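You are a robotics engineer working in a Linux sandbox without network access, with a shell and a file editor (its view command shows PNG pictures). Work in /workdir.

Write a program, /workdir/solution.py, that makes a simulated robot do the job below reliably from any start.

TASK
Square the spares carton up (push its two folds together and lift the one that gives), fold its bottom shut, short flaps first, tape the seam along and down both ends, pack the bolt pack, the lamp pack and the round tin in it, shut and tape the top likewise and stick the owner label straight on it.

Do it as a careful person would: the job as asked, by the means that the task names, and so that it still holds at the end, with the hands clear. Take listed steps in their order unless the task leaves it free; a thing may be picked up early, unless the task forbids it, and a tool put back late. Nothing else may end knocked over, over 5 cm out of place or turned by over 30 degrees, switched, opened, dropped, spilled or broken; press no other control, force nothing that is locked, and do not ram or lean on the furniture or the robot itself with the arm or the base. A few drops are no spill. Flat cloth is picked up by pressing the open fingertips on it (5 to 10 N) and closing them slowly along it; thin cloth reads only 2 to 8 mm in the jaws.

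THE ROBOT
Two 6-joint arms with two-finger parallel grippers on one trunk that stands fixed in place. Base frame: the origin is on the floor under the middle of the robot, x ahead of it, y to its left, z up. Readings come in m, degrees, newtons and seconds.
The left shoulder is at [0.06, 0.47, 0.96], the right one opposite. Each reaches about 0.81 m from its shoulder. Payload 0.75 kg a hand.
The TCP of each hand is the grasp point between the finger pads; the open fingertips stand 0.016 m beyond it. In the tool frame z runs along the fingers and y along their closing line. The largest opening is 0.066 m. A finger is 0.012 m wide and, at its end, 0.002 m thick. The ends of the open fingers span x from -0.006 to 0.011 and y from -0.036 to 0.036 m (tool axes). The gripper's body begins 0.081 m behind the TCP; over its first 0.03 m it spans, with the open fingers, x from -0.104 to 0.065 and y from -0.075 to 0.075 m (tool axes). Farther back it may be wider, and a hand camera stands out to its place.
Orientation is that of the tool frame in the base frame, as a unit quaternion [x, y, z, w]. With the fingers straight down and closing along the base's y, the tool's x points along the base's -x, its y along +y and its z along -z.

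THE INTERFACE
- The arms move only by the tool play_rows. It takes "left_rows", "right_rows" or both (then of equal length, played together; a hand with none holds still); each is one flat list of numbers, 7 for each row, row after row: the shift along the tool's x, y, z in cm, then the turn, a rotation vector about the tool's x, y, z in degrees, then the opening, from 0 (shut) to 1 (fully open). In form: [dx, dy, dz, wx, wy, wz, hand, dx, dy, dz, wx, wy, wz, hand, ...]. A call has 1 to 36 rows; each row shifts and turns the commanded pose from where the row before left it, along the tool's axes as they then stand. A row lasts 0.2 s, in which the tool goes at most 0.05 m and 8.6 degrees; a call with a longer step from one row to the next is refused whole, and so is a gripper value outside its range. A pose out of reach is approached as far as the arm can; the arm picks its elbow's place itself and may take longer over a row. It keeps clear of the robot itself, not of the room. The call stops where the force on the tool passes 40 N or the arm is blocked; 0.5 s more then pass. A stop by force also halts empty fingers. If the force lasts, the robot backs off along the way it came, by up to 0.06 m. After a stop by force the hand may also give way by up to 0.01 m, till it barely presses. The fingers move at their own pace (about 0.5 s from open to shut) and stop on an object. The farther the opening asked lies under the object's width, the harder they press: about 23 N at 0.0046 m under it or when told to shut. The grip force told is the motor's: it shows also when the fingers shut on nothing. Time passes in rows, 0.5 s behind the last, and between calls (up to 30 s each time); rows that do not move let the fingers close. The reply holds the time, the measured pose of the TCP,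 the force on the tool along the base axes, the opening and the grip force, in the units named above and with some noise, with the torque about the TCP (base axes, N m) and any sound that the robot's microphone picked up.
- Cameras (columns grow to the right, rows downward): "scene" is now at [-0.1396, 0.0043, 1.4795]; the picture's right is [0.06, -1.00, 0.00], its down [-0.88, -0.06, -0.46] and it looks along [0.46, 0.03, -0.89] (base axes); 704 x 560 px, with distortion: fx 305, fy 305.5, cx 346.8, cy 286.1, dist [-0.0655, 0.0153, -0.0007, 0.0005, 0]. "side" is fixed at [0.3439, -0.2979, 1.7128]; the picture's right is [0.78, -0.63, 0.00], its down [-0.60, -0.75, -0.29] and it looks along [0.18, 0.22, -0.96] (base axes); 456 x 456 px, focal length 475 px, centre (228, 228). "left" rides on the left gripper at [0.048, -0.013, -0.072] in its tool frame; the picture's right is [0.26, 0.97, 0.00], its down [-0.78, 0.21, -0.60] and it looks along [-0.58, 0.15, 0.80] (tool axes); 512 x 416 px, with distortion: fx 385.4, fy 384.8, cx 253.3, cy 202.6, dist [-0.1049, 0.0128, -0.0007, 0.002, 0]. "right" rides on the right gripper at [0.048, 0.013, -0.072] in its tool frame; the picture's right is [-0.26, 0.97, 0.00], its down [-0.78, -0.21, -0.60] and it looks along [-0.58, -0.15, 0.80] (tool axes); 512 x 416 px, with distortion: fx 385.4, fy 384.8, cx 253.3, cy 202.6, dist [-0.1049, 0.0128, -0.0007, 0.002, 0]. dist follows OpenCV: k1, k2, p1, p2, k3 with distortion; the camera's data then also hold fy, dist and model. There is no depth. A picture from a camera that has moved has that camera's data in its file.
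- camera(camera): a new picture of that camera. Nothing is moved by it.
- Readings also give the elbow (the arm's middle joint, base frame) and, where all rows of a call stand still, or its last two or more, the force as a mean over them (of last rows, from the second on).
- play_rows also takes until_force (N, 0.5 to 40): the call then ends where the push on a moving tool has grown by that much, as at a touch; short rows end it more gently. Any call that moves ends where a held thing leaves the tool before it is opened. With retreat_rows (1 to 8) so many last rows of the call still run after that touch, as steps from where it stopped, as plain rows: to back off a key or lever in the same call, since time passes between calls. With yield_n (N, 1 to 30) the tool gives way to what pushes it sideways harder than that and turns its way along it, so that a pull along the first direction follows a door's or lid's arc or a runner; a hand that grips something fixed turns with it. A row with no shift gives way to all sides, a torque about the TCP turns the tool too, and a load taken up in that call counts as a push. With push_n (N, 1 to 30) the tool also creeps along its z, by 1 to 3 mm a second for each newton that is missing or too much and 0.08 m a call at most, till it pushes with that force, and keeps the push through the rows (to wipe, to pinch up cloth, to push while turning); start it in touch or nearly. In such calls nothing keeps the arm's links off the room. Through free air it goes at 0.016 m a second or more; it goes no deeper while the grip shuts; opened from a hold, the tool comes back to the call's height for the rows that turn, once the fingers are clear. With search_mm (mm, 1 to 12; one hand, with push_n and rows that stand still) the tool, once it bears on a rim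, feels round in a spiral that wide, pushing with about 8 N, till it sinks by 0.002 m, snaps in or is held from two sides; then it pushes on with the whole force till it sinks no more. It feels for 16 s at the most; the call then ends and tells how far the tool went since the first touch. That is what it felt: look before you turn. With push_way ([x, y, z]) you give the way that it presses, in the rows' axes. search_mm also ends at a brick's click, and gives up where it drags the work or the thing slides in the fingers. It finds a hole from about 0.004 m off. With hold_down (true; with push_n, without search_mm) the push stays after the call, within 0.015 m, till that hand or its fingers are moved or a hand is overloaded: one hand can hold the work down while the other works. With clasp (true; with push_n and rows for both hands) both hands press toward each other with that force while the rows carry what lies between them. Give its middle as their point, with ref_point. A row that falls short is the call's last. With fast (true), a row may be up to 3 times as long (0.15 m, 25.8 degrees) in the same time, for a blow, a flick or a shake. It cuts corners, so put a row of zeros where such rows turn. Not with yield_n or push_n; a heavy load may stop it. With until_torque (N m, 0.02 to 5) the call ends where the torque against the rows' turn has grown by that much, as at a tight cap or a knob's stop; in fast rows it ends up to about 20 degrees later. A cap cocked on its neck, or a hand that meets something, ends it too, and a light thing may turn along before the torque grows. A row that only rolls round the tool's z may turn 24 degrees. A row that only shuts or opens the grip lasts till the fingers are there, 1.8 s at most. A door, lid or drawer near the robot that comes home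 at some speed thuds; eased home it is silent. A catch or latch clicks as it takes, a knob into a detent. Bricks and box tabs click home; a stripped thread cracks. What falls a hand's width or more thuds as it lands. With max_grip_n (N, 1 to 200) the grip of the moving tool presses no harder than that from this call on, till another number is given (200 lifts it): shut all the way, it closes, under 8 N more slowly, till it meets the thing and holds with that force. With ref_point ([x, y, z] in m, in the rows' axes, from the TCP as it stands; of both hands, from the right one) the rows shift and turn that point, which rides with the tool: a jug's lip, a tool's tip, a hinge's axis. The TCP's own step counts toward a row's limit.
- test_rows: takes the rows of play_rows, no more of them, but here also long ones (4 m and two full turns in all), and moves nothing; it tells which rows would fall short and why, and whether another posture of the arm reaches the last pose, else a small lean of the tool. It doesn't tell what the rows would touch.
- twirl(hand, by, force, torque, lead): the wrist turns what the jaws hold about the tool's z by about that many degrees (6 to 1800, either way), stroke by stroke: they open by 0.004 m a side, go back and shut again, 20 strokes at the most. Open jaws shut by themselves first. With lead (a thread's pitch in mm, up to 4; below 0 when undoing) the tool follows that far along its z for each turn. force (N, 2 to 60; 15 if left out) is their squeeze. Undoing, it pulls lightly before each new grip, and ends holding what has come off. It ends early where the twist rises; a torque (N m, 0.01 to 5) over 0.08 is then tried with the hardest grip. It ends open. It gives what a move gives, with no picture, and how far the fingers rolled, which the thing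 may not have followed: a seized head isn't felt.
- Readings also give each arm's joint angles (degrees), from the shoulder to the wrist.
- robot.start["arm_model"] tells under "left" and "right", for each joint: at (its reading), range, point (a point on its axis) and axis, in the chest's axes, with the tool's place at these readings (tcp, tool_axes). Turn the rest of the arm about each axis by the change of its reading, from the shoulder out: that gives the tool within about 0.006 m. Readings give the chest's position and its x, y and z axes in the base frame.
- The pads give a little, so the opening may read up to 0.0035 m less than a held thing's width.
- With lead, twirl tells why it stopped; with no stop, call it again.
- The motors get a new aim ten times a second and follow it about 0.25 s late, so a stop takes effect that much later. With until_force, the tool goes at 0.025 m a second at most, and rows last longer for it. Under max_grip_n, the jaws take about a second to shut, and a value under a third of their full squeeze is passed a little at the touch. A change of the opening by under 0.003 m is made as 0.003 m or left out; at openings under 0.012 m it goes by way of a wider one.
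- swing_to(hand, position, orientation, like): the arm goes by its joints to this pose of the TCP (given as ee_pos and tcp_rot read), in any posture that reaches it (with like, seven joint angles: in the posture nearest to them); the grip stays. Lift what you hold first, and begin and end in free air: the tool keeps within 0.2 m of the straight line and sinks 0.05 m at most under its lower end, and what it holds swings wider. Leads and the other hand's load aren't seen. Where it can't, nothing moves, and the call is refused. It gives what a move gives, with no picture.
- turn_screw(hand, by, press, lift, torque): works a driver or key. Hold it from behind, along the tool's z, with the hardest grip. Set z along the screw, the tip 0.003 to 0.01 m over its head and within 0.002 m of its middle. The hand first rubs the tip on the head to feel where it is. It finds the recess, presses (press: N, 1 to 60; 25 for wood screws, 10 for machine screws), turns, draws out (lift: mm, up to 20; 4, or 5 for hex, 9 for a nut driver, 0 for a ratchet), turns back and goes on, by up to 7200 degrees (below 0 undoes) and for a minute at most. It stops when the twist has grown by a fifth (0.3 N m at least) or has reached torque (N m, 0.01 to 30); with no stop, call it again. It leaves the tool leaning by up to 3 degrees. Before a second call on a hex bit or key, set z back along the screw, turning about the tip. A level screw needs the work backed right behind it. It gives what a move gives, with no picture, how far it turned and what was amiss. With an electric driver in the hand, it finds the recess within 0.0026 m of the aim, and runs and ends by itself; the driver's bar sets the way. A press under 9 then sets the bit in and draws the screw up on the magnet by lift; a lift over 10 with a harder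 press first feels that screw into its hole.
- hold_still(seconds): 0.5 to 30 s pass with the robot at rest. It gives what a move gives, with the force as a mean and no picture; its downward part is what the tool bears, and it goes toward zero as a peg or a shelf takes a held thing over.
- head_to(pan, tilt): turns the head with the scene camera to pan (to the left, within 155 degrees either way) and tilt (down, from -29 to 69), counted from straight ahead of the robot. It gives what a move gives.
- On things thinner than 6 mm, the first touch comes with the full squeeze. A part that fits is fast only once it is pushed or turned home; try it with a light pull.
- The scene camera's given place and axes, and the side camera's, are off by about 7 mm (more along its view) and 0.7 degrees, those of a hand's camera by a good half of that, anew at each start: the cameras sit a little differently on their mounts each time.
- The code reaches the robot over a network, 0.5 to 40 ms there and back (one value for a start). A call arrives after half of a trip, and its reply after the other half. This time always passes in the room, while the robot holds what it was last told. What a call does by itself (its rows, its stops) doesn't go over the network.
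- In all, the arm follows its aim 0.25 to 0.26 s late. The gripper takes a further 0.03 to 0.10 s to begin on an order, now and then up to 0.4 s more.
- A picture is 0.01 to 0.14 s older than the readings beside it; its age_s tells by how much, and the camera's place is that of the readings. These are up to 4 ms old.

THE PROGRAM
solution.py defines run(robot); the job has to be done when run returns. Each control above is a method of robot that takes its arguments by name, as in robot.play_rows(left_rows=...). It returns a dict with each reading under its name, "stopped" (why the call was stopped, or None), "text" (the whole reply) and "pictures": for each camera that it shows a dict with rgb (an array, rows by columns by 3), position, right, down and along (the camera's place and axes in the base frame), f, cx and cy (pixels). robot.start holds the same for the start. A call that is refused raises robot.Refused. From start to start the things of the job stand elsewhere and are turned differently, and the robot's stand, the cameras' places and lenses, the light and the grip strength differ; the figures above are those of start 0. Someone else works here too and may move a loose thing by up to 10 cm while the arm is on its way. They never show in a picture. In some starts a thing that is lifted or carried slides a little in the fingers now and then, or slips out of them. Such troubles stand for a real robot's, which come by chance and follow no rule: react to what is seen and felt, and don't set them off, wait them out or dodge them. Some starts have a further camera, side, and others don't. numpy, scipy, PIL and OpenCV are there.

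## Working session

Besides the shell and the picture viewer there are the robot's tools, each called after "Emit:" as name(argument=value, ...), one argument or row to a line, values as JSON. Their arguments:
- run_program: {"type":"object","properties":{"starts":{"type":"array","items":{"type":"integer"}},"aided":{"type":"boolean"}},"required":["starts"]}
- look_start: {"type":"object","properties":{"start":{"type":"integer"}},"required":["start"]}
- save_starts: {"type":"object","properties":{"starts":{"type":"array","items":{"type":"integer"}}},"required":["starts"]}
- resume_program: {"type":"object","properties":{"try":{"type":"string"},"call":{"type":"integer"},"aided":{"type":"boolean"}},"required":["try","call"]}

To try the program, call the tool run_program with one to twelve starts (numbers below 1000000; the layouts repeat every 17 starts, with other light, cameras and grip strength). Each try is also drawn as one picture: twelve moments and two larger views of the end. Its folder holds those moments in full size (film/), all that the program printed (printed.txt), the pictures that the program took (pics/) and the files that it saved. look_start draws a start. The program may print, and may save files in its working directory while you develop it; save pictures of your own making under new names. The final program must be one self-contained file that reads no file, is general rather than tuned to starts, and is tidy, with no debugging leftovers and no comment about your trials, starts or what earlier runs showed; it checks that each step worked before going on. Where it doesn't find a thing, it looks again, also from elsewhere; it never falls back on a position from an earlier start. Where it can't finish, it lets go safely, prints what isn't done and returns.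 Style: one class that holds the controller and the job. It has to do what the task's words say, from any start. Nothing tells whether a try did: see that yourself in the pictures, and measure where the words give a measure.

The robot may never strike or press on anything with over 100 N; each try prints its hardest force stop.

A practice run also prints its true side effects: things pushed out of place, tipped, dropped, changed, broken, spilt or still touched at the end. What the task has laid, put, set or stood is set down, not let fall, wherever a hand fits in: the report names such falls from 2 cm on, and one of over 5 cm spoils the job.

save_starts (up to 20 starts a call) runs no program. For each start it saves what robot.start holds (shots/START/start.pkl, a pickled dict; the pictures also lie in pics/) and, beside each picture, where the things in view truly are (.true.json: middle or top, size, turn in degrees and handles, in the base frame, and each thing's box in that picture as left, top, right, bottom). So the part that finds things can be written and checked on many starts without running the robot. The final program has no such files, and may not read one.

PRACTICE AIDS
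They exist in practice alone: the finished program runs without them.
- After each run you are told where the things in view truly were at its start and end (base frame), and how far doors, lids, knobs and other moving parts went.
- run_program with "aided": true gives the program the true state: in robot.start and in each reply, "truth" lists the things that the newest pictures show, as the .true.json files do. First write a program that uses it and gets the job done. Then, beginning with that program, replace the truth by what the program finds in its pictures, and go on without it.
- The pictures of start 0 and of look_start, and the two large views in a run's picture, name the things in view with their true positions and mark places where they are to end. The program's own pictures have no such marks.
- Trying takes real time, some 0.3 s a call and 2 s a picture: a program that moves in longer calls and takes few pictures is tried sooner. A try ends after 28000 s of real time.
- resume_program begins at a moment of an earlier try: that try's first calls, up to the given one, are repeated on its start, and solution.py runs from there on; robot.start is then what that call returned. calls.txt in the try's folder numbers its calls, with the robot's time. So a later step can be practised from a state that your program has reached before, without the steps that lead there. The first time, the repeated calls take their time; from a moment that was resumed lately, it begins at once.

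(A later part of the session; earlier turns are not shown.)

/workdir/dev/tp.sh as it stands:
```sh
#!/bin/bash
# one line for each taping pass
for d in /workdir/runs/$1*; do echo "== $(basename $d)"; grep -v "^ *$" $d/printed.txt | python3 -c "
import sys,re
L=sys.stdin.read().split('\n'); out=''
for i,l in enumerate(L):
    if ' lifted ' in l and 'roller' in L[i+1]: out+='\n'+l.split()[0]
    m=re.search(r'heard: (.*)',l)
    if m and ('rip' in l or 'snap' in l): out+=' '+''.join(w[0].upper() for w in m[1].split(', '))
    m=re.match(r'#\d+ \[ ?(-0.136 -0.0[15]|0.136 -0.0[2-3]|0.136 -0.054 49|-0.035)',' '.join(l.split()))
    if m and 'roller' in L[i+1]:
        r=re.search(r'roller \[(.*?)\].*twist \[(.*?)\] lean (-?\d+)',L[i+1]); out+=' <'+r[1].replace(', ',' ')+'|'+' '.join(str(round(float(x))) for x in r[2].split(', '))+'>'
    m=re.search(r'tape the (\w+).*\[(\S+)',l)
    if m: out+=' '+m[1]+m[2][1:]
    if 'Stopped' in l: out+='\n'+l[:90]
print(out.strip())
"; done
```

Emit:
run_program(
  starts=[27,28,31,32,33,51],
  aided=true,
)

```text
start 27: the program ran to its end; ended at 707 s after 386 calls; force stops 0; side effects: none; picture: runs/084_start27/film.png
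truly, at the start (base frame, m): bolt pack middle [0.495, 0.247, 0.737], turned 156.0 degrees; spares carton inside top [0.367, 0.053, 0.808], turned -83.0 degrees; lamp pack middle [0.368, -0.339, 0.74], turned -84.0 degrees; round tin middle [0.356, 0.331, 0.735], turned 24.0 degrees; owner label middle [0.609, 0.27, 0.795], turned -101.0 degrees; spares carton back bottom flap middle [0.339, -0.121, 0.732], turned to 0.0 degrees (shut 90.0, open 0.0); spares carton back wall middle [0.432, -0.11, 0.732], turned to 178.0 degrees (shut 90.0, open 0.0); spares carton front bottom flap middle [0.318, 0.047, 0.722], turned to 0.0 degrees (shut 90.0, open 0.0); spares carton left bottom flap middle [0.317, 0.082, 0.729], turned to 0.0 degrees (shut 90.0, open 0.0); spares carton left wall middle [0.406, 0.094, 0.729], turned to 2.0 degrees (shut 90.0, open 0.0); label feeder middle [0.635, 0.265, 0.757], turned -101.0 degrees; spares carton back top flap middle [0.525, -0.098, 0.732], turned to 0.0 degrees (shut 90.0, open 0.0); spares carton front top flap middle [0.504, 0.071, 0.722], turned to 0.0 degrees (shut 90.0, open 0.0); spares carton left top flap middle [0.496, 0.105, 0.729], turned to 0.0 degrees (shut 90.0, open 0.0)
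truly, at the end (base frame, m): spares carton middle [0.386, -0.131, 0.772], turned 155.0 degrees; bolt pack middle [0.417, -0.011, 0.743], turned -115.0 degrees; lamp pack middle [0.469, -0.042, 0.747], turned 65.0 degrees; round tin middle [0.504, -0.088, 0.743], turned -60.0 degrees; owner label middle [0.405, -0.088, 0.825], turned -115.0 degrees; red tape gun middle [0.577, -0.444, 0.749], turned -11.0 degrees
truly, parts that move: spares carton back bottom flap turns from 90 (shut) to 0 (open) degrees: 0 at the start, -12 to 90.3 on the way, 90 at the end; spares carton back wall turns from 90 (shut) to 0 (open) degrees: 178 at the start, 83.9 to 178 on the way, 92.2 at the end; spares carton front bottom flap turns from 90 (shut) to 0 (open) degrees: 0 at the start, -1.2 to 90.4 on the way, 90 at the end; spares carton left bottom flap turns from 90 (shut) to 0 (open) degrees: 0 at the start, -0.1 to 172 on the way, 89.7 at the end; spares carton left wall turns from 90 (shut) to 0 (open) degrees: 2 at the start, 2 to 96.1 on the way, 87.8 at the end; spares carton back top flap turns from 90 (shut) to 0 (open) degrees: 0 at the start, -2.3 to 90.4 on the way, 90.2 at the end; spares carton front top flap turns from 90 (shut) to 0 (open) degrees: 0 at the start, -3.1 to 90.4 on the way, 90.3 at the end; spares carton left top flap turns from 90 (shut) to 0 (open) degrees: 0 at the start, -1.8 to 126 on the way, 90 at the end

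start 28: the program ran to its end; ended at 743 s after 398 calls; force stops 0; side effects: none; picture: runs/084_start28/film.png
truly, at the start (base frame, m): spares carton middle [0.462, -0.009, 0.722], turned -79.0 degrees; bolt pack middle [0.342, 0.284, 0.737], turned 158.0 degrees; spares carton inside top [0.418, -0.017, 0.808], turned -79.0 degrees; lamp pack middle [0.304, -0.367, 0.74], turned -83.0 degrees; round tin middle [0.38, 0.422, 0.735], turned -130.0 degrees; owner label middle [0.508, 0.265, 0.795], turned -58.0 degrees; spares carton back bottom flap middle [0.401, -0.193, 0.732], turned to 0.0 degrees (shut 90.0, open 0.0); spares carton front bottom flap middle [0.37, -0.026, 0.722], turned to 0.0 degrees (shut 90.0, open 0.0); spares carton left bottom flap middle [0.367, 0.009, 0.729], turned to 0.0 degrees (shut 90.0, open 0.0); label feeder middle [0.53, 0.279, 0.757], turned -58.0 degrees; spares carton back wall middle [0.494, -0.176, 0.732], turned to 178.0 degrees (shut 90.0, open 0.0); spares carton left wall middle [0.456, 0.025, 0.729], turned to 2.0 degrees (shut 90.0, open 0.0); spares carton back top flap middle [0.586, -0.159, 0.732], turned to 0.0 degrees (shut 90.0, open 0.0); spares carton front top flap middle [0.554, 0.008, 0.722], turned to 0.0 degrees (shut 90.0, open 0.0); spares carton left top flap middle [0.544, 0.042, 0.729], turned to 0.0 degrees (shut 90.0, open 0.0); red tape gun middle [0.514, -0.401, 0.749], turned 8.0 degrees
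truly, at the end (base frame, m): spares carton middle [0.386, -0.126, 0.772], turned 156.0 degrees; bolt pack middle [0.415, -0.002, 0.743], turned -115.0 degrees; spares carton inside top [0.421, -0.047, 0.728], turned 156.0 degrees; lamp pack middle [0.466, -0.039, 0.747], turned 66.0 degrees; round tin middle [0.503, -0.082, 0.743], turned -124.0 degrees; owner label middle [0.406, -0.084, 0.825], turned -114.0 degrees; red tape gun middle [0.497, -0.416, 0.749], turned -7.0 degrees; label feeder middle [0.53, 0.279, 0.757], turned -58.0 degrees
truly, parts that move: spares carton back bottom flap turns from 90 (shut) to 0 (open) degrees: 0 at the start, -18.5 to 90.4 on the way, 90 at the end; spares carton front bottom flap turns from 90 (shut) to 0 (open) degrees: 0 at the start, -1.5 to 90.3 on the way, 90 at the end; spares carton left bottom flap turns from 90 (shut) to 0 (open) degrees: 0 at the start, -0.2 to 172 on the way, 89.7 at the end; spares carton back wall turns from 90 (shut) to 0 (open) degrees: 178 at the start, 81.7 to 178 on the way, 89.6 at the end; spares carton left wall turns from 90 (shut) to 0 (open) degrees: 2 at the start, 2 to 98.3 on the way, 90.4 at the end; spares carton back top flap turns from 90 (shut) to 0 (open) degrees: 0 at the start, -1.7 to 90.4 on the way, 90.2 at the end; spares carton front top flap turns from 90 (shut) to 0 (open) degrees: 0 at the start, -0.8 to 90.5 on the way, 90.3 at the end; spares carton left top flap turns from 90 (shut) to 0 (open) degrees: 0 at the start, -2 to 126 on the way, 90.1 at the end

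start 31: the program ran to its end; ended at 745 s after 381 calls; force stops 0; side effects: none; picture: runs/084_start31/film.png
truly, at the start (base frame, m): spares carton middle [0.495, 0.05, 0.722], turned -90.0 degrees; bolt pack middle [0.395, 0.26, 0.737], turned -86.0 degrees; spares carton inside top [0.45, 0.05, 0.808], turned -90.0 degrees; lamp pack middle [0.383, -0.32, 0.74], turned -93.0 degrees; round tin middle [0.476, 0.429, 0.735], turned -39.0 degrees; owner label middle [0.535, 0.265, 0.795], turned -90.0 degrees; label feeder middle [0.561, 0.265, 0.757], turned -90.0 degrees; spares carton back bottom flap middle [0.401, -0.12, 0.732], turned to 0.0 degrees (shut 90.0, open 0.0); spares carton front bottom flap middle [0.401, 0.05, 0.722], turned to 0.0 degrees (shut 90.0, open 0.0); spares carton back wall middle [0.495, -0.12, 0.732], turned to 178.0 degrees (shut 90.0, open 0.0); spares carton left bottom flap middle [0.405, 0.085, 0.729], turned to 0.0 degrees (shut 90.0, open 0.0); spares carton left wall middle [0.495, 0.085, 0.729], turned to 2.0 degrees (shut 90.0, open 0.0); spares carton back top flap middle [0.589, -0.12, 0.732], turned to 0.0 degrees (shut 90.0, open 0.0); spares carton left top flap middle [0.585, 0.085, 0.729], turned to 0.0 degrees (shut 90.0, open 0.0); spares carton front top flap middle [0.589, 0.05, 0.722], turned to 0.0 degrees (shut 90.0, open 0.0)
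truly, at the end (base frame, m): spares carton middle [0.386, -0.128, 0.772], turned 155.0 degrees; bolt pack middle [0.423, -0.007, 0.743], turned 67.0 degrees; lamp pack middle [0.47, -0.041, 0.747], turned -116.0 degrees; round tin middle [0.505, -0.083, 0.743], turned -38.0 degrees; owner label middle [0.404, -0.082, 0.825], turned -114.0 degrees; red tape gun middle [0.552, -0.387, 0.749], turned -6.0 degrees
truly, parts that move: spares carton back bottom flap turns from 90 (shut) to 0 (open) degrees: 0 at the start, -18.4 to 90.3 on the way, 90 at the end; spares carton front bottom flap turns from 90 (shut) to 0 (open) degrees: 0 at the start, -1.2 to 90.4 on the way, 90 at the end; spares carton back wall turns from 90 (shut) to 0 (open) degrees: 178 at the start, 84.6 to 178 on the way, 92 at the end; spares carton left bottom flap turns from 90 (shut) to 0 (open) degrees: 0 at the start, -0.4 to 172 on the way, 89.7 at the end; spares carton left wall turns from 90 (shut) to 0 (open) degrees: 2 at the start, 2 to 95.4 on the way, 88 at the end; spares carton back top flap turns from 90 (shut) to 0 (open) degrees: 0 at the start, -1.2 to 90.4 on the way, 90.2 at the end; spares carton left top flap turns from 90 (shut) to 0 (open) degrees: 0 at the start, -2 to 126 on the way, 90 at the end; spares carton front top flap turns from 90 (shut) to 0 (open) degrees: 0 at the start, -0.3 to 90.3 on the way, 90.3 at the end

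start 32: the program ran to its end; ended at 824 s after 398 calls; force stops 0; side effects: none; picture: runs/084_start32/film.png
truly, at the start (base frame, m): spares carton middle [0.495, 0.05, 0.722], turned -90.0 degrees; bolt pack middle [0.391, 0.249, 0.737], turned 104.0 degrees; spares carton inside top [0.45, 0.05, 0.808], turned -90.0 degrees; lamp pack middle [0.383, -0.32, 0.74], turned -93.0 degrees; round tin middle [0.432, 0.443, 0.735], turned -144.0 degrees; owner label middle [0.535, 0.265, 0.795], turned -90.0 degrees; spares carton back bottom flap middle [0.401, -0.12, 0.732], turned to 0.0 degrees (shut 90.0, open 0.0); spares carton back wall middle [0.495, -0.12, 0.732], turned to 178.0 degrees (shut 90.0, open 0.0); spares carton front bottom flap middle [0.401, 0.05, 0.722], turned to 0.0 degrees (shut 90.0, open 0.0); spares carton left bottom flap middle [0.405, 0.085, 0.729], turned to 0.0 degrees (shut 90.0, open 0.0); spares carton left wall middle [0.495, 0.085, 0.729], turned to 2.0 degrees (shut 90.0, open 0.0); spares carton back top flap middle [0.589, -0.12, 0.732], turned to 0.0 degrees (shut 90.0, open 0.0); label feeder middle [0.561, 0.265, 0.757], turned -90.0 degrees; spares carton front top flap middle [0.589, 0.05, 0.722], turned to 0.0 degrees (shut 90.0, open 0.0); spares carton left top flap middle [0.585, 0.085, 0.729], turned to 0.0 degrees (shut 90.0, open 0.0); red tape gun middle [0.569, -0.371, 0.749], turned 10.0 degrees
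truly, at the end (base frame, m): spares carton middle [0.402, -0.128, 0.772], turned 156.0 degrees; bolt pack middle [0.433, -0.004, 0.743], turned -112.0 degrees; spares carton inside top [0.437, -0.049, 0.728], turned 156.0 degrees; lamp pack middle [0.484, -0.036, 0.747], turned -114.0 degrees; round tin middle [0.522, -0.076, 0.743], turned -137.0 degrees; owner label middle [0.419, -0.08, 0.825], turned -113.0 degrees; red tape gun middle [0.558, -0.387, 0.749], turned -4.0 degrees; label feeder middle [0.561, 0.265, 0.757], turned -90.0 degrees
truly, parts that move: spares carton back bottom flap turns from 90 (shut) to 0 (open) degrees: 0 at the start, -15.9 to 90.3 on the way, 90 at the end; spares carton back wall turns from 90 (shut) to 0 (open) degrees: 178 at the start, 82.5 to 178 on the way, 92.2 at the end; spares carton front bottom flap turns from 90 (shut) to 0 (open) degrees: 0 at the start, -1 to 90.4 on the way, 90 at the end; spares carton left bottom flap turns from 90 (shut) to 0 (open) degrees: 0 at the start, 0 to 172 on the way, 89.7 at the end; spares carton left wall turns from 90 (shut) to 0 (open) degrees: 2 at the start, 2 to 97.5 on the way, 87.8 at the end; spares carton back top flap turns from 90 (shut) to 0 (open) degrees: 0 at the start, -1.2 to 90.4 on the way, 90.2 at the end; spares carton front top flap turns from 90 (shut) to 0 (open) degrees: 0 at the start, -1.8 to 90.3 on the way, 90.3 at the end; spares carton left top flap turns from 90 (shut) to 0 (open) degrees: 0 at the start, -1.9 to 126.1 on the way, 90 at the end

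start 33: the program ran to its end; ended at 726 s after 367 calls; force stops 0; side effects: none; picture: runs/084_start33/film.png
truly, at the start (base frame, m): spares carton middle [0.495, 0.05, 0.722], turned -90.0 degrees; bolt pack middle [0.401, 0.305, 0.737], turned -141.0 degrees; spares carton inside top [0.45, 0.05, 0.808], turned -90.0 degrees; lamp pack middle [0.383, -0.32, 0.74], turned -93.0 degrees; round tin middle [0.461, 0.409, 0.735], turned -146.0 degrees; owner label middle [0.535, 0.265, 0.795], turned -90.0 degrees; label feeder middle [0.561, 0.265, 0.757], turned -90.0 degrees; spares carton back bottom flap middle [0.401, -0.12, 0.732], turned to 0.0 degrees (shut 90.0, open 0.0); spares carton left bottom flap middle [0.405, 0.085, 0.729], turned to 0.0 degrees (shut 90.0, open 0.0); spares carton left wall middle [0.495, 0.085, 0.729], turned to 2.0 degrees (shut 90.0, open 0.0); spares carton back wall middle [0.495, -0.12, 0.732], turned to 178.0 degrees (shut 90.0, open 0.0); spares carton front bottom flap middle [0.401, 0.05, 0.722], turned to 0.0 degrees (shut 90.0, open 0.0); spares carton left top flap middle [0.585, 0.085, 0.729], turned to 0.0 degrees (shut 90.0, open 0.0); spares carton front top flap middle [0.589, 0.05, 0.722], turned to 0.0 degrees (shut 90.0, open 0.0); spares carton back top flap middle [0.589, -0.12, 0.732], turned to 0.0 degrees (shut 90.0, open 0.0)
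truly, at the end (base frame, m): spares carton middle [0.384, -0.128, 0.772], turned 155.0 degrees; bolt pack middle [0.412, -0.01, 0.743], turned -114.0 degrees; spares carton inside top [0.42, -0.049, 0.728], turned 155.0 degrees; lamp pack middle [0.467, -0.039, 0.747], turned -113.0 degrees; round tin middle [0.502, -0.084, 0.743], turned -140.0 degrees; owner label middle [0.397, -0.085, 0.825], turned -115.0 degrees; red tape gun middle [0.559, -0.386, 0.749], turned -4.0 degrees
truly, parts that move: spares carton back bottom flap turns from 90 (shut) to 0 (open) degrees: 0 at the start, -13.2 to 90.3 on the way, 90 at the end; spares carton left bottom flap turns from 90 (shut) to 0 (open) degrees: 0 at the start, -1.1 to 172 on the way, 89.7 at the end; spares carton left wall turns from 90 (shut) to 0 (open) degrees: 2 at the start, 2 to 96.9 on the way, 87.7 at the end; spares carton back wall turns from 90 (shut) to 0 (open) degrees: 178 at the start, 83.1 to 178 on the way, 92.3 at the end; spares carton front bottom flap turns from 90 (shut) to 0 (open) degrees: 0 at the start, -0.5 to 90.4 on the way, 90 at the end; spares carton left top flap turns from 90 (shut) to 0 (open) degrees: 0 at the start, -1.9 to 126 on the way, 90 at the end; spares carton front top flap turns from 90 (shut) to 0 (open) degrees: 0 at the start, -1.4 to 90.3 on the way, 90.3 at the end; spares carton back top flap turns from 90 (shut) to 0 (open) degrees: 0 at the start, -2.5 to 90.4 on the way, 90.2 at the end

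start 51: the program ran to its end; ended at 888 s after 416 calls; force stops 1, the hardest at 40 N; side effects: none; picture: runs/084_start51/film.png
truly, at the start (base frame, m): spares carton middle [0.477, 0.029, 0.722], turned -89.0 degrees; bolt pack middle [0.457, 0.393, 0.737], turned 155.0 degrees; spares carton inside top [0.432, 0.028, 0.808], turned -89.0 degrees; lamp pack middle [0.377, -0.319, 0.74], turned -97.0 degrees; round tin middle [0.397, 0.298, 0.735], turned -112.0 degrees; owner label middle [0.508, 0.259, 0.795], turned -90.0 degrees; spares carton back bottom flap middle [0.386, -0.143, 0.732], turned to 0.0 degrees (shut 90.0, open 0.0); spares carton right bottom flap middle [0.39, -0.178, 0.725], turned to -0.0 degrees (shut 90.0, open 0.0); spares carton front bottom flap middle [0.383, 0.027, 0.722], turned to 0.0 degrees (shut 90.0, open 0.0); spares carton back wall middle [0.48, -0.141, 0.732], turned to 178.0 degrees (shut 90.0, open 0.0); spares carton left bottom flap middle [0.386, 0.063, 0.729], turned to 0.0 degrees (shut 90.0, open 0.0); spares carton right wall middle [0.48, -0.176, 0.725], turned to 2.0 degrees (shut 90.0, open 0.0); spares carton left wall middle [0.476, 0.064, 0.729], turned to 2.0 degrees (shut 90.0, open 0.0); label feeder middle [0.534, 0.259, 0.757], turned -90.0 degrees; spares carton back top flap middle [0.573, -0.14, 0.732], turned to 0.0 degrees (shut 90.0, open 0.0); spares carton right top flap middle [0.57, -0.175, 0.725], turned to -0.0 degrees (shut 90.0, open 0.0)
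truly, at the end (base frame, m): spares carton middle [0.383, -0.127, 0.772], turned 155.0 degrees; bolt pack middle [0.418, -0.004, 0.743], turned -113.0 degrees; spares carton inside top [0.419, -0.049, 0.728], turned 155.0 degrees; lamp pack middle [0.465, -0.038, 0.747], turned -114.0 degrees; round tin middle [0.501, -0.081, 0.743], turned -134.0 degrees; owner label middle [0.397, -0.082, 0.825], turned -115.0 degrees; label feeder middle [0.534, 0.259, 0.757], turned -90.0 degrees
truly, parts that move: spares carton back bottom flap turns from 90 (shut) to 0 (open) degrees: 0 at the start, -16.4 to 90.3 on the way, 90 at the end; spares carton right bottom flap turns from 90 (shut) to 0 (open) degrees: -0 at the start, -0 to 127.8 on the way, 89.7 at the end; spares carton front bottom flap turns from 90 (shut) to 0 (open) degrees: 0 at the start, -0.4 to 90.4 on the way, 90 at the end; spares carton back wall turns from 90 (shut) to 0 (open) degrees: 178 at the start, 82.3 to 178 on the way, 92.3 at the end; spares carton left bottom flap turns from 90 (shut) to 0 (open) degrees: 0 at the start, -0.6 to 172 on the way, 89.7 at the end; spares carton right wall turns from 90 (shut) to 0 (open) degrees: 2 at the start, 2 to 97.7 on the way, 87.7 at the end; spares carton left wall turns from 90 (shut) to 0 (open) degrees: 2 at the start, 2 to 97.7 on the way, 87.7 at the end; spares carton back top flap turns from 90 (shut) to 0 (open) degrees: 0 at the start, -1 to 90.4 on the way, 90.2 at the end
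```

```bash
cd /workdir && for s in 27 28 31 32 33 51; do echo "== $s"; timeout 60 dev/tp.sh 084_start$s | cut -c1-220; done; cat dev/ends.py | head -40; cat mkfinal
```

```text
== 27
== 084_start27
#134 <-134 10 -59|-2 13 0> RR <-135 4 -14|-2 13 1> R RR <-36 6 11|0 0 1> RRR <136 18 -35|-4 -15 4> R <135 13 -26|-6 -16 6> R S seam.57 near.59 far.38
#322 R <-137 1 -60|-1 12 0> SR <-137 -2 -16|-1 13 0> R RR <-35 7 11|-1 0 1> RRR R <136 18 -34|-4 -14 4> <138 11 -26|-6 -16 6> RSR S seam.56 near.6 far.52
== 28
== 084_start28
#125 <-137 1 -60|-1 13 0> R <-138 -2 -18|-1 13 0> R RR <-36 3 12|-1 0 0> RRR R <136 9 -32|-2 -12 1> <134 10 -23|-3 -12 2> R S seam.56 near.68 far.16
#338 R <-136 8 -62|-1 12 1> SR <-136 7 -19|-1 12 1> R RR <-35 5 11|0 1 0> RRR R <135 15 -33|-3 -12 2> <135 10 -24|-2 -12 2> S seam.54 near.59 far.52
== 31
== 084_start31
#123 <-136 5 -55|-2 13 1> R <-136 4 -11|-2 13 1> R RR <-33 3 11|-1 1 0> RRR R <137 14 -34|-3 -13 2> <136 11 -23|-4 -13 3> S seam.56 near.54 far.21
#317 R <-138 0 -59|0 11 1> SR <-136 6 -15|-1 11 2> R RR <-35 4 11|-1 1 0> RRR R <135 4 -32|-2 -11 0> <134 7 -19|-2 -11 1> S seam.56 near.48 far.49
== 32
== 084_start32
#143 <-138 6 -57|-1 13 0> R <-136 5 -13|-1 13 1> R RR <-35 0 10|0 2 0> RRR R <136 9 -30|-3 -12 2> <136 8 -22|-3 -12 3> R S seam.56 near.63 far.19
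#331 R <-137 9 -65|0 11 1> SR <-137 8 -21|0 12 1> R R RR <-34 2 11|0 2 0> RRR R <133 8 -28|-1 -9 -1> <134 8 -21|-1 -10 0> S seam.57 near.47 far.45
== 33
== 084_start33
#120 <-136 3 -59|-1 14 0> RR <-135 -2 -15|-1 13 1> R RR <-35 1 12|0 0 1> RRR R <136 13 -35|-4 -15 4> <135 5 -23|-5 -14 4> R S seam.56 near.64 far.21
#303 R <-137 2 -62|-1 13 0> SR <-137 -4 -17|-1 14 0> R RR <-36 3 11|0 0 1> RRR R <134 12 -33|-2 -13 2> <135 7 -25|-3 -14 3> RSR S seam.55 near.59 far.48
== 51
== 084_start51
#158 <-136 7 -58|-2 13 1> RR <-136 3 -13|-2 14 1> R RR <-35 3 11|-1 0 1> RRR R <135 17 -37|-4 -14 4> <134 8 -25|-4 -14 4> R S seam.56 near.63 far.25
#351 R <-138 3 -61|-1 12 1> SR <-137 4 -15|-2 12 2> R RR <-34 5 11|-1 0 1> RRR R <135 10 -32|-2 -12 1> <135 12 -22|-3 -12 2> S seam.56 near.46 far.5
exec(open('/workdir/dev/lib2.py').read())
def flat(v,c,part):
    e=LONG/2+BOARD; top=(HIGH+BOARD)/2; ys=np.arange(-.07,.07,.001)
    if part=='top': P=[[x,y,top] for x in np.arange(-e,e,.002) for y in ys]
    else: P=[[e if part=='near' else -e,y,top-d] for d in np.arange(0,.1,.001) for y in ys]
    im=np.clip(sample(v.rgb,project(v,c.p+np.array(P)@c.R.T)).reshape(-1,len(ys),3)*1.5,0,255).astype(np.uint8).copy()
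    im[::10,70]=(0,255,0); 
    if part!='top': im[::20,:8]=(0,255,0)
    return im
ims=[]
for d in sorted(glob.glob(f'/workdir/runs/{sys.argv[1]}*')):
    r=os.path.basename(d); V=views(r)
    for a,v in zip(V,V[1:]):
        c=true_box(a.truth)
        if v.camera=='right' and a.camera=='scene' and c is not None and c.flaps[0,1]>85 and c.flaps[0,3]>85 and v.n-a.n<=4 and np.linalg.norm(v.p-(c.p+c.R@[-.21,.12,.15]))<.07:
            im=np.vstack([flat(v,c,'far')[::-1],flat(a,c,'top'),flat(a,c,'near')]).copy()
            cv2.putText(im,f'{r[9:]}#{v.n}',(2,12),0,.45,(255,255,0),1); ims.append(im)
tile(ims,min(9,len(ims)))
#!/bin/bash
cd /workdir; cat src/[a-y]*.py | grep -v '^ *self\.note(' > final.py
printf '\n\ndef run(robot):\n    Packer(robot).work()\n' >> final.py
python3 -m py_compile final.py && cp final.py solution.py; python3 -m pyflakes final.py 2>/dev/null; wc -l final.py; grep -n "note\|traceback\|show(" final.py
```

```bash
cd /workdir && rm -f v/a.png && timeout 120 python3 dev/ends.py 084_start27; ls -la v/a.png
```

```text
-rw-r--r-- 1 agent agent 50897 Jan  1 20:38 v/a.png
```

```bash
cd /workdir && rm -f v/a.png && timeout 200 python3 dev/ends.py 084; ls -la v/a.png
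```

```text
-rw-r--r-- 1 agent agent 597383 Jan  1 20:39 v/a.png
```

View /workdir/v/a.png

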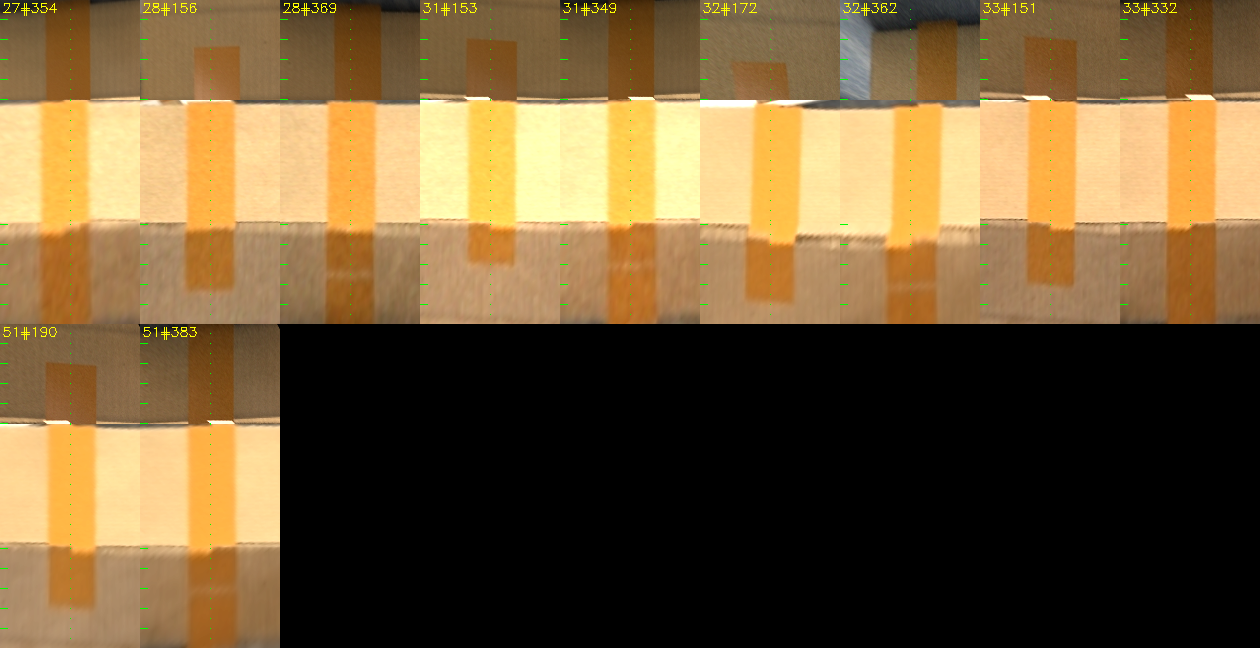

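```bash
cd /workdir && ./mkfinal && wc -l src/*.py && sed -n 1,420p final.py
```

```text
2042 final.py
1122:        """Looks for a thing in a view and notes its place. Tells whether it was there."""
1138:        """Looks for the carton in a view and notes its place, and its corner angle if some are given to try."""
1664:        """Lets go of the lying gun, held by a spot of its handle, and notes its place."""
   153 src/a_geom.py
   138 src/b_camera.py
   112 src/c_world.py
   188 src/c_xfind.py
   240 src/d_motion.py
   124 src/e_see.py
   146 src/f_plan.py
   141 src/g_find.py
   218 src/h_square.py
   197 src/i_fold.py
   186 src/j_tape.py
   117 src/k_pack.py
    82 src/l_label.py
    41 src/m_job.py
  2083 total
"""Erects, tapes, packs, closes and labels the spares carton with two arms."""
import itertools
import re
from types import SimpleNamespace

import cv2
import numpy as np
from scipy.optimize import least_squares
from scipy.spatial.transform import Rotation

O, I = np.zeros(3), np.eye(3)
X, Y, Z = I
HANDS = ('left', 'right')
TABLE = 0.72

# The arms: geometry, joint limits, servo stiffness (N m / rad) and lag (degrees).
SIDE = {'left': -1.0, 'right': 1.0}
SHOULDER = {'left': np.array([0.06, 0.47, 0.96]), 'right': np.array([0.06, -0.47, 0.96])}
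UPPER, FORE, HAND, CRANK = 0.3058, 0.3, 0.1997, 11.23
LIMITS = np.array([[-172, 172], [-101, 69], [14, 175], [-172, 172], [-102, 123], [-172, 172]], float)
STIFFNESS = np.array([65.0, 150.0, 150.0, 80.0, 100.0, 15.0])
FRICTION = np.array([0.24, 0.10, 0.19, 0.15, 0.12, 0.33])
LOAD_FRICTION = np.array([0.0, 0.095, 0.085, 0.0, 0.0, 0.0])
DROOP = np.array([0.0, 0.16, 0.14, 0.7, 0.4, 0.0])
TIP, JAW = 0.016, 0.066
CAUTIOUS = {'until_force': 22}
PARKED = np.array([0.0, -25.0, 115.0, 0.0, 88.0, 0.0])
STRETCHED = np.array([0.0, 0.0, 103.0, 70.0, 15.0, -70.0])
SURVEY = np.array([[58, -17, 136, -75, 41, -60], [45, -20, 120, -40, 55, -79], [54, 44, 60, -59, 108, -73],
                   [23, 39, 50, 26, 109, -18], [6, 30, 75, 62, 96, 26], [29, 25, 58, 7, 98, 108],
                   [35, 15, 80, 0, 100, 60], [-12, 12, 95, 50, 80, 30], [8, 15, 80, -10, 100, 0]], float)


# ------------------------------------------------------------------ geometry

def unit(v):
    v = np.asarray(v, float)
    return v / np.linalg.norm(v)


def frame(z, y=None, x=None):
    """Axes (as columns) with the given z, and y or x as near as possible to the given one."""
    z = unit(z)
    if y is None:
        y = np.cross(z, x)
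    x = unit(np.cross(y, z))
    return np.column_stack([x, np.cross(z, x), z])


def cos(deg):
    return np.cos(np.radians(deg))


def sin(deg):
    return np.sin(np.radians(deg))


def rx(deg):
    c, s = cos(deg), sin(deg)
    return np.array([[1.0, 0, 0], [0, c, -s], [0, s, c]])


def ry(deg):
    c, s = cos(deg), sin(deg)
    return np.array([[c, 0, s], [0, 1.0, 0], [-s, 0, c]])


def rz(deg):
    c, s = cos(deg), sin(deg)
    return np.array([[c, -s, 0], [s, c, 0], [0, 0, 1.0]])


def turned(vector):
    """The rotation matrix of a rotation vector in degrees."""
    return cv2.Rodrigues(np.radians(np.asarray(vector, float)))[0]


def turn_of(R):
    """The rotation vector, in degrees, of a rotation matrix."""
    return Rotation.from_matrix(R).as_rotvec(degrees=True)


def heading(v):
    return float(np.degrees(np.arctan2(v[1], v[0])))


def wrap(deg, period=360.0):
    return (deg + period / 2) % period - period / 2


def chain(hand, q):
    """The TCP, the tool's axes, and a point and an axis of each joint."""
    s = SIDE[hand]
    R1 = rz(s * q[0])
    elbow = SHOULDER[hand] + UPPER * (R1 @ ry(q[1] + CRANK))[:, 2]
    R3 = R1 @ ry(q[1] + q[2])
    wrist = elbow + FORE * R3[:, 2]
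    R5 = R3 @ rz(s * q[3]) @ ry(q[4])
    R = R5 @ rz(s * q[5])
    points = np.array([SHOULDER[hand], SHOULDER[hand], elbow, wrist, wrist, wrist])
    axes = np.array([s * Z, R1[:, 1], R1[:, 1], s * R3[:, 2], R5[:, 1], s * R[:, 2]])
    return wrist + HAND * R[:, 2], R, points, axes


def fk(hand, q):
    return chain(hand, q)[:2]


def ik(hand, p, R, near=None):
    """Joint angles for a tool pose, or None: the wrist bent down, or as near as can be to `near`."""
    s = SIDE[hand]
    w = np.asarray(p) - HAND * R[:, 2] - SHOULDER[hand]
    c = (w @ w - UPPER ** 2 - FORE ** 2) / (2 * UPPER * FORE)
    if abs(c) > 1:
        return None
    e = np.arccos(c)
    lean = np.arctan2(np.hypot(w[0], w[1]), w[2]) - np.arctan2(FORE * np.sin(e), UPPER + FORE * np.cos(e))
    q1, q2, q3 = heading(w), np.degrees(lean) - CRANK, np.degrees(e) + CRANK
    M = (rz(q1) @ ry(q2 + q3)).T @ R
    q = np.array([s * q1, q2, q3, s * heading(M[:, 2]), np.degrees(np.arccos(np.clip(M[2, 2], -1, 1))),
                  s * heading([-M[2, 0], M[2, 1]])])
    return q if near is None else min(q, flipped(q), key=lambda a: np.abs(a - near).sum())


def flipped(q):
    """The other posture of the wrist that gives the same tool pose."""
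    return np.array([*q[:3], wrap(q[3] + 180), -q[4], wrap(q[5] + 180)])


def margin(q):
    """How far, in degrees, a posture is from the nearest joint limit."""
    return -99.0 if q is None else float(min((q - LIMITS[:, 0]).min(), (LIMITS[:, 1] - q).min()))


def way(p, R, grip=None, push=(0, 0, 0)):
    """A waypoint: tool pose, opening in m (None keeps it) and the force to push with."""
    return SimpleNamespace(p=np.asarray(p, float), R=R, grip=grip, push=np.asarray(push, float))


def tip_way(p, R, grip=None, push=(0, 0, 0)):
    """A waypoint given by the place of the fingertips."""
    return way(np.asarray(p, float) - TIP * R[:, 2], R, grip, push)


def moved(w, by, grip=None):
    return way(w.p + by, w.R, w.grip if grip is None else grip)



def alike(a, b):
    """Whether two poses are the same but for the errors of seeing."""
    return np.linalg.norm(a.p - b.p) < 0.012 and np.linalg.norm(turn_of(a.R @ b.R.T)) < 7

# ------------------------------------------------------------------- cameras

def mounted(hand, error=np.zeros(6)):
    """Place and axes of a hand's camera in the tool frame."""
    s = SIDE[hand]
    axes = frame([-0.5772, -0.1531 * s, 0.8021], y=[-0.7752, -0.2062 * s, -0.5972])
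    return np.array([0.0485, 0.0128 * s, -0.0725]) + error[:3], turned(error[3:]) @ axes


def looking(hand, eye, target, up):
    """The tool pose whose camera looks from the eye at the target, the picture's bottom toward `up`."""
    c, C = mounted(hand)
    R = frame(np.subtract(target, eye), y=up) @ C.T
    return way(eye - R @ c, R)


def view_of(picture):
    u, _, vt = np.linalg.svd(np.column_stack([picture['right'], picture['down'], picture['along']]))
    K = np.array([[picture['f'], 0, picture['cx']], [0, picture.get('fy', picture['f']), picture['cy']], [0, 0, 1.0]])
    return SimpleNamespace(rgb=np.ascontiguousarray(picture['rgb']), p=np.array(picture['position'], float), R=u @ vt,
                           K=K, dist=np.array(picture.get('dist', np.zeros(5)), float),
                           free=np.ones(picture['rgb'].shape[:2], np.uint8))


def project(view, points):
    c = (np.asarray(points, float) - view.p) @ view.R
    depth = np.maximum(c[..., 2], 1e-3)
    x, y = c[..., 0] / depth, c[..., 1] / depth
    k1, k2, p1, p2, k3 = view.dist
    r2 = np.minimum(x * x + y * y, 2.5)
    k = 1 + r2 * (k1 + r2 * (k2 + r2 * k3))
    xs, ys = np.clip(x, -2, 2), np.clip(y, -2, 2)
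    u = x * k + 2 * p1 * xs * ys + p2 * (r2 + 2 * xs * xs)
    v = y * k + p1 * (r2 + 2 * ys * ys) + 2 * p2 * xs * ys
    return np.stack([u * view.K[0, 0] + view.K[0, 2], v * view.K[1, 1] + view.K[1, 2]], -1)


def sample(image, pixels):
    """Bilinear samples of an image, zero outside it."""
    flat = np.clip(np.asarray(pixels, np.float32), -9, 9999).reshape(-1, 2)
    padded = np.resize(flat, (-(-len(flat) // 512), 512, 2))
    values = cv2.remap(image, padded[..., 0], padded[..., 1], cv2.INTER_LINEAR)
    return values.reshape(-1, *image.shape[2:])[:len(flat)].reshape(*np.shape(pixels)[:-1], *image.shape[2:])


def level_grid(x0, x1, y0, y1, z, step):
    return np.stack(np.broadcast_arrays(np.arange(x1, x0, -step)[:, None], np.arange(y1, y0, -step)[None], z), -1)


def finger_points(opening):
    """The corners of both fingers in the tool frame."""
    one = np.array([[x, y, z] for z, xs, ys in ((TIP, (-0.002, 0.009), (0, 0.002)),
                                               (-0.036, (-0.023, 0.026), (0.003, 0.025)),
                                               (-0.055, (-0.028, 0.030), (0.004, 0.027)),
                                               (-0.078, (-0.021, 0.021), (0.006, 0.027)))
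                    for x in xs for y in ys]) + [0, opening / 2, 0]
    return one, one * [1, -1, 1]


def block(xs, ys, zs):
    return np.array([[x, y, z] for x in xs for y in ys for z in zs], float)


HAND_BLOCKS = (block((-0.024, 0.024), (-0.075, 0.075), (-0.102, -0.078)),
               block((0.024, 0.066), (-0.022, 0.022), (-0.097, -0.074)),
               block((-0.106, -0.035), (-0.025, 0.025), (-0.150, -0.098)),
               block((-0.035, 0.028), (-0.035, 0.035), (-0.215, -0.100)))


def peak(a, b, c):
    """Where the parabola through three neighbouring values tops, from the middle one."""
    return 0.5 * (a - c) / np.minimum(a - 2 * b + c, -1e-9)


def outline_mask(view, points, grow=0):
    """The picture of the convex body with these corners."""
    mask = np.zeros(view.free.shape, np.uint8)
    points = np.asarray(points)
    t = np.linspace(0, 1, 9)[:, None, None, None]
    dense = (points[:, None] * t + points[None] * (1 - t)).reshape(-1, 3)
    dense = dense[(dense - view.p) @ view.R[:, 2] > 0.004]
    if len(dense) > 2:
        hull = cv2.convexHull(np.clip(project(view, dense), -5000, 5000).round().astype(np.int32))
        cv2.fillConvexPoly(mask, hull, 1)
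        if grow:
            cv2.polylines(mask, [hull], True, 1, 2 * grow)
    return mask


def grain(view, grid, fine, coarse):
    """The table's mottling as seen from above, and where the bare table shows."""
    pixels = project(view, grid)
    rgb = sample(view.rgb, pixels).astype(np.float32)
    soft = cv2.GaussianBlur(rgb, (0, 0), 2 * fine)
    top = soft.max(2)
    seen = (sample(view.free * 255, pixels) > 250) & (top - soft.min(2) < 0.3 * top + 4)
    seen &= (grid - view.p) @ -Z > 0.4 * np.linalg.norm(grid - view.p, axis=-1)
    if seen.any():
        seen &= top < 1.9 * np.median(top[seen])
    level = np.log(rgb.mean(2) + 8)

    def blur(sigma):
        weight = seen.astype(np.float32)
        return cv2.GaussianBlur(level * weight, (0, 0), sigma) / (cv2.GaussianBlur(weight, (0, 0), sigma) + 1e-3)

    return (blur(fine) - blur(coarse)) * seen, seen.astype(np.uint8)


def table_matches(views):
    """Spots of the table seen in two views: the views' numbers and the rays in each camera's axes."""
    step = 0.0015
    grid = level_grid(0.18, 0.98, -0.7, 0.7, TABLE, step)
    sift, found = cv2.SIFT_create(1200, contrastThreshold=0.02), []
    for view in views:
        texture, seen = grain(view, grid, 0.7, 14)
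        keys, codes = sift.detectAndCompute(np.clip(128 + 450 * texture, 0, 255).astype(np.uint8),
                                            cv2.erode(seen, np.ones((9, 9))))
        at = np.array([key.pt for key in keys]).reshape(-1, 2)
        spots = grid[0, 0] - step * np.column_stack([at[:, 1], at[:, 0], np.zeros(len(at))])
        found.append((spots[:, :2].astype(np.float32), (spots - view.p) @ view.R, codes))
    matcher, matches = cv2.BFMatcher(), []
    for i, (spots_i, rays_i, codes_i) in enumerate(found):
        for j, (spots_j, rays_j, codes_j) in enumerate(found[:i]):
            if min(len(spots_i), len(spots_j)) < 20:
                continue
            near = ((np.abs(spots_i[:, None, 0] - spots_j[None, :, 0]) < 0.11)
                    & (np.abs(spots_i[:, None, 1] - spots_j[None, :, 1]) < 0.11)).astype(np.uint8)
            pairs = np.array([(m[0].queryIdx, m[0].trainIdx) for m in matcher.knnMatch(codes_i, codes_j, 2, mask=near)
                              if len(m) == 2 and m[0].distance < 0.75 * m[1].distance])
            if len(pairs) < 14:
                continue
            H, inliers = cv2.findHomography(spots_i[pairs[:, 0]], spots_j[pairs[:, 1]], cv2.RANSAC, 0.0012)
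            if H is not None and inliers.sum() >= 14:
                pairs = pairs[inliers.ravel() > 0]
                matches += [(i, j, rays_i[a], rays_j[b]) for a, b in pairs[::-(-len(pairs) // 40)]]
    return [np.array(column) for column in zip(*matches)]



# ------------------------------------------------------ the things of the job

# The carton: inner length and width, height of the long and short walls, flap length and board thickness.
LONG, SHORT, HIGH, LOW, FLAP, BOARD = 0.24, 0.17, 0.101, 0.093, 0.086, 0.0035
# The heading of the seam, toward the robot and its left, at which both arms reach all flaps and the tape's whole run.
SEAM = 155.0


def body(p, R, size):
    return SimpleNamespace(p=np.array(p, float), R=R, size=np.array(size, float))


def carton(p, R, skew=90.0, flaps=((0, 0, 0, 0), (0, 0, 0, 0))):
    """The carton's state: middle, axes (length, width, tube), corner angle, and its upper and lower flaps' folds."""
    return SimpleNamespace(p=np.array(p, float), R=R, skew=float(skew), flaps=np.array(flaps, float))


def lying(fold, yaw, skew):
    """The carton on its front wall, by the middle of its left fold on the table."""
    R = rz(yaw) @ np.column_stack([Y, Z, X])
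    return carton(fold + R @ [-(LONG + SHORT * cos(skew)) / 2, BOARD + SHORT * sin(skew) / 2, 0], R, skew)


def wall(box, k):
    """Wall k (0 and 2 are the short ones): its middle, outward and lengthwise directions, length and height."""
    across = np.array([-cos(box.skew), sin(box.skew), 0])
    sign = 1 if k < 2 else -1
    if k % 2:
        middle, out, length, height = across * SHORT / 2, Y, LONG, HIGH
    else:
        middle, out, length, height = X * LONG / 2, np.cross(across, Z), SHORT, LOW
    middle = box.p + sign * box.R @ (middle + out * BOARD / 2)
    return SimpleNamespace(p=middle, hinge=middle + box.R[:, 2] * height / 2, out=sign * box.R @ out,
                           along=sign * box.R @ np.cross(Z, out), length=length, height=height)


def flap(box, k, fold):
    """Wall k with the directions of its upper flap at this fold: from the crease to the edge, and off its outside."""
    w, tube = wall(box, k), box.R[:, 2]
    w.reach, w.face = tube * cos(fold) - w.out * sin(fold), w.out * cos(fold) + tube * sin(fold)
    return w


def panels(box):
    """The four walls, the four upper flaps and the four lower flaps as thin bodies."""
    walls, tube = [wall(box, k) for k in range(4)], box.R[:, 2]
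    parts = [body(w.p, frame(w.out, y=tube), (w.length, w.height, BOARD)) for w in walls]
    for up, folds in zip((tube, -tube), box.flaps):
        for w, fold in zip(walls, folds):
            reach = up * cos(fold) - w.out * sin(fold)
            parts.append(body(w.p + up * w.height / 2 + reach * FLAP / 2,
                              frame(w.out * cos(fold) + up * sin(fold), y=reach), (w.length - 0.006, FLAP, BOARD)))
    return parts


def skin(corners, step=0.014):
    """Points all over a six-sided body whose corners are ordered as block() orders them."""
    c = np.reshape(corners, (2, 2, 2, 3))
    shares = [np.linspace(0, 1, 2 + int(np.linalg.norm(np.diff(c, axis=k), axis=-1).max() / step)) for k in range(3)]
    points = np.einsum('ia,jb,kc,abcd->ijkd', *(np.column_stack([1 - t, t]) for t in shares), c)
    outer = np.ones(points.shape[:3], bool)
    outer[1:-1, 1:-1, 1:-1] = False
    return points[outer]


def corners_of(thing):
    return thing.p + block(*np.outer(thing.size, (-0.5, 0.5))) @ thing.R.T


FINGER_SKIN = np.vstack([skin(finger_points(0)[0][k:k + 8], 0.008) for k in (0, 4, 8)])
PALM_SKIN = np.vstack([skin(corners) for corners in HAND_BLOCKS])
FURNITURE = (body((0.7, 0, TABLE - 0.1), np.eye(3), (1.1, 2, 0.2)), body((-0.1, 0, 0.73), np.eye(3), (0.56, 1.3, 0.2)))


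def finger_skin(opening):
    finger = FINGER_SKIN + [0, opening / 2, 0]
    return np.vstack([finger, finger * [1, -1, 1]])


def hand_skin(opening):
    return np.vstack([finger_skin(opening), PALM_SKIN])


def gap(points, bodies):
    """The least distance of the points from the bodies; below zero inside one."""
    least, middle = 0.1, points.mean(0)
    radius = np.linalg.norm(points - middle, axis=1).max()
    for thing in bodies:
        if np.linalg.norm(np.maximum(np.abs((middle - thing.p) @ thing.R) - thing.size / 2, 0)) < radius + least:
            d = np.abs((points - thing.p) @ thing.R) - thing.size / 2
            least = min(least, (np.linalg.norm(np.maximum(d, 0), axis=1) + np.minimum(d.max(1), 0)).min())
    return least



# The tape gun, in its own axes as it lies on its side: x from the handle to the roller, z up.
GUN_GRIP, GUN_BALANCE, GUN_MASS = np.array([-0.047, -0.017, 0.001]), np.array([0.025, -0.003, 0.0]), 0.36
ROLLER, ROLLER_RADIUS, ROLL = np.array([0.142, -0.051, 0.0]), 0.012, np.array([0.038, 0.011, 0.0])
GUN_SKIN = np.vstack([skin(block((-0.153, -0.022), (-0.027, -0.007), (-0.015, 0.015))),
                      skin(block((0.09, 0.154), (-0.063, -0.02), (-0.028, 0.026))),
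                      [ROLL + rz(a) @ [0.052, 0, z] for a in range(0, 360, 15) for z in (-0.028, 0, 0.028)]])


def gun_grip(spot, tilt):
    """The hand on the gun's handle, in the gun's axes, its fingers leant so far toward the roller."""
    return SimpleNamespace(p=np.array(spot), R=ry(-tilt) @ frame(-Z, -Y), tilt=tilt)


# What is packed, from the right end on: size, and where along the carton it is lowered and where it is set down.
GOODS = {'round tin': ((0.055, 0.055, 0.031), -0.075, -0.089), 'lamp pack': ((0.1, 0.046, 0.04), -0.024, -0.037),
         'bolt pack': ((0.085, 0.05, 0.035), 0.029, 0.019)}


# ------------------------------------------------ finding things in pictures

def drum(radius, low, high):
    return np.array([[radius * cos(a), radius * sin(a), z] for a in range(0, 360, 20) for z in (low, high)])


def slab(x, y, z):
    return block(*np.outer((x, y, z), (-0.5, 0.5)))


def kind(height, colours, parts, turns, solids):
    """How a thing looks: the height of its middle, its weighted colours, its shape as convex parts,
    the headings to try it at, and the bodies to keep clear of."""
    return SimpleNamespace(height=height, colours=colours, parts=parts, turns=turns, solids=solids)
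```

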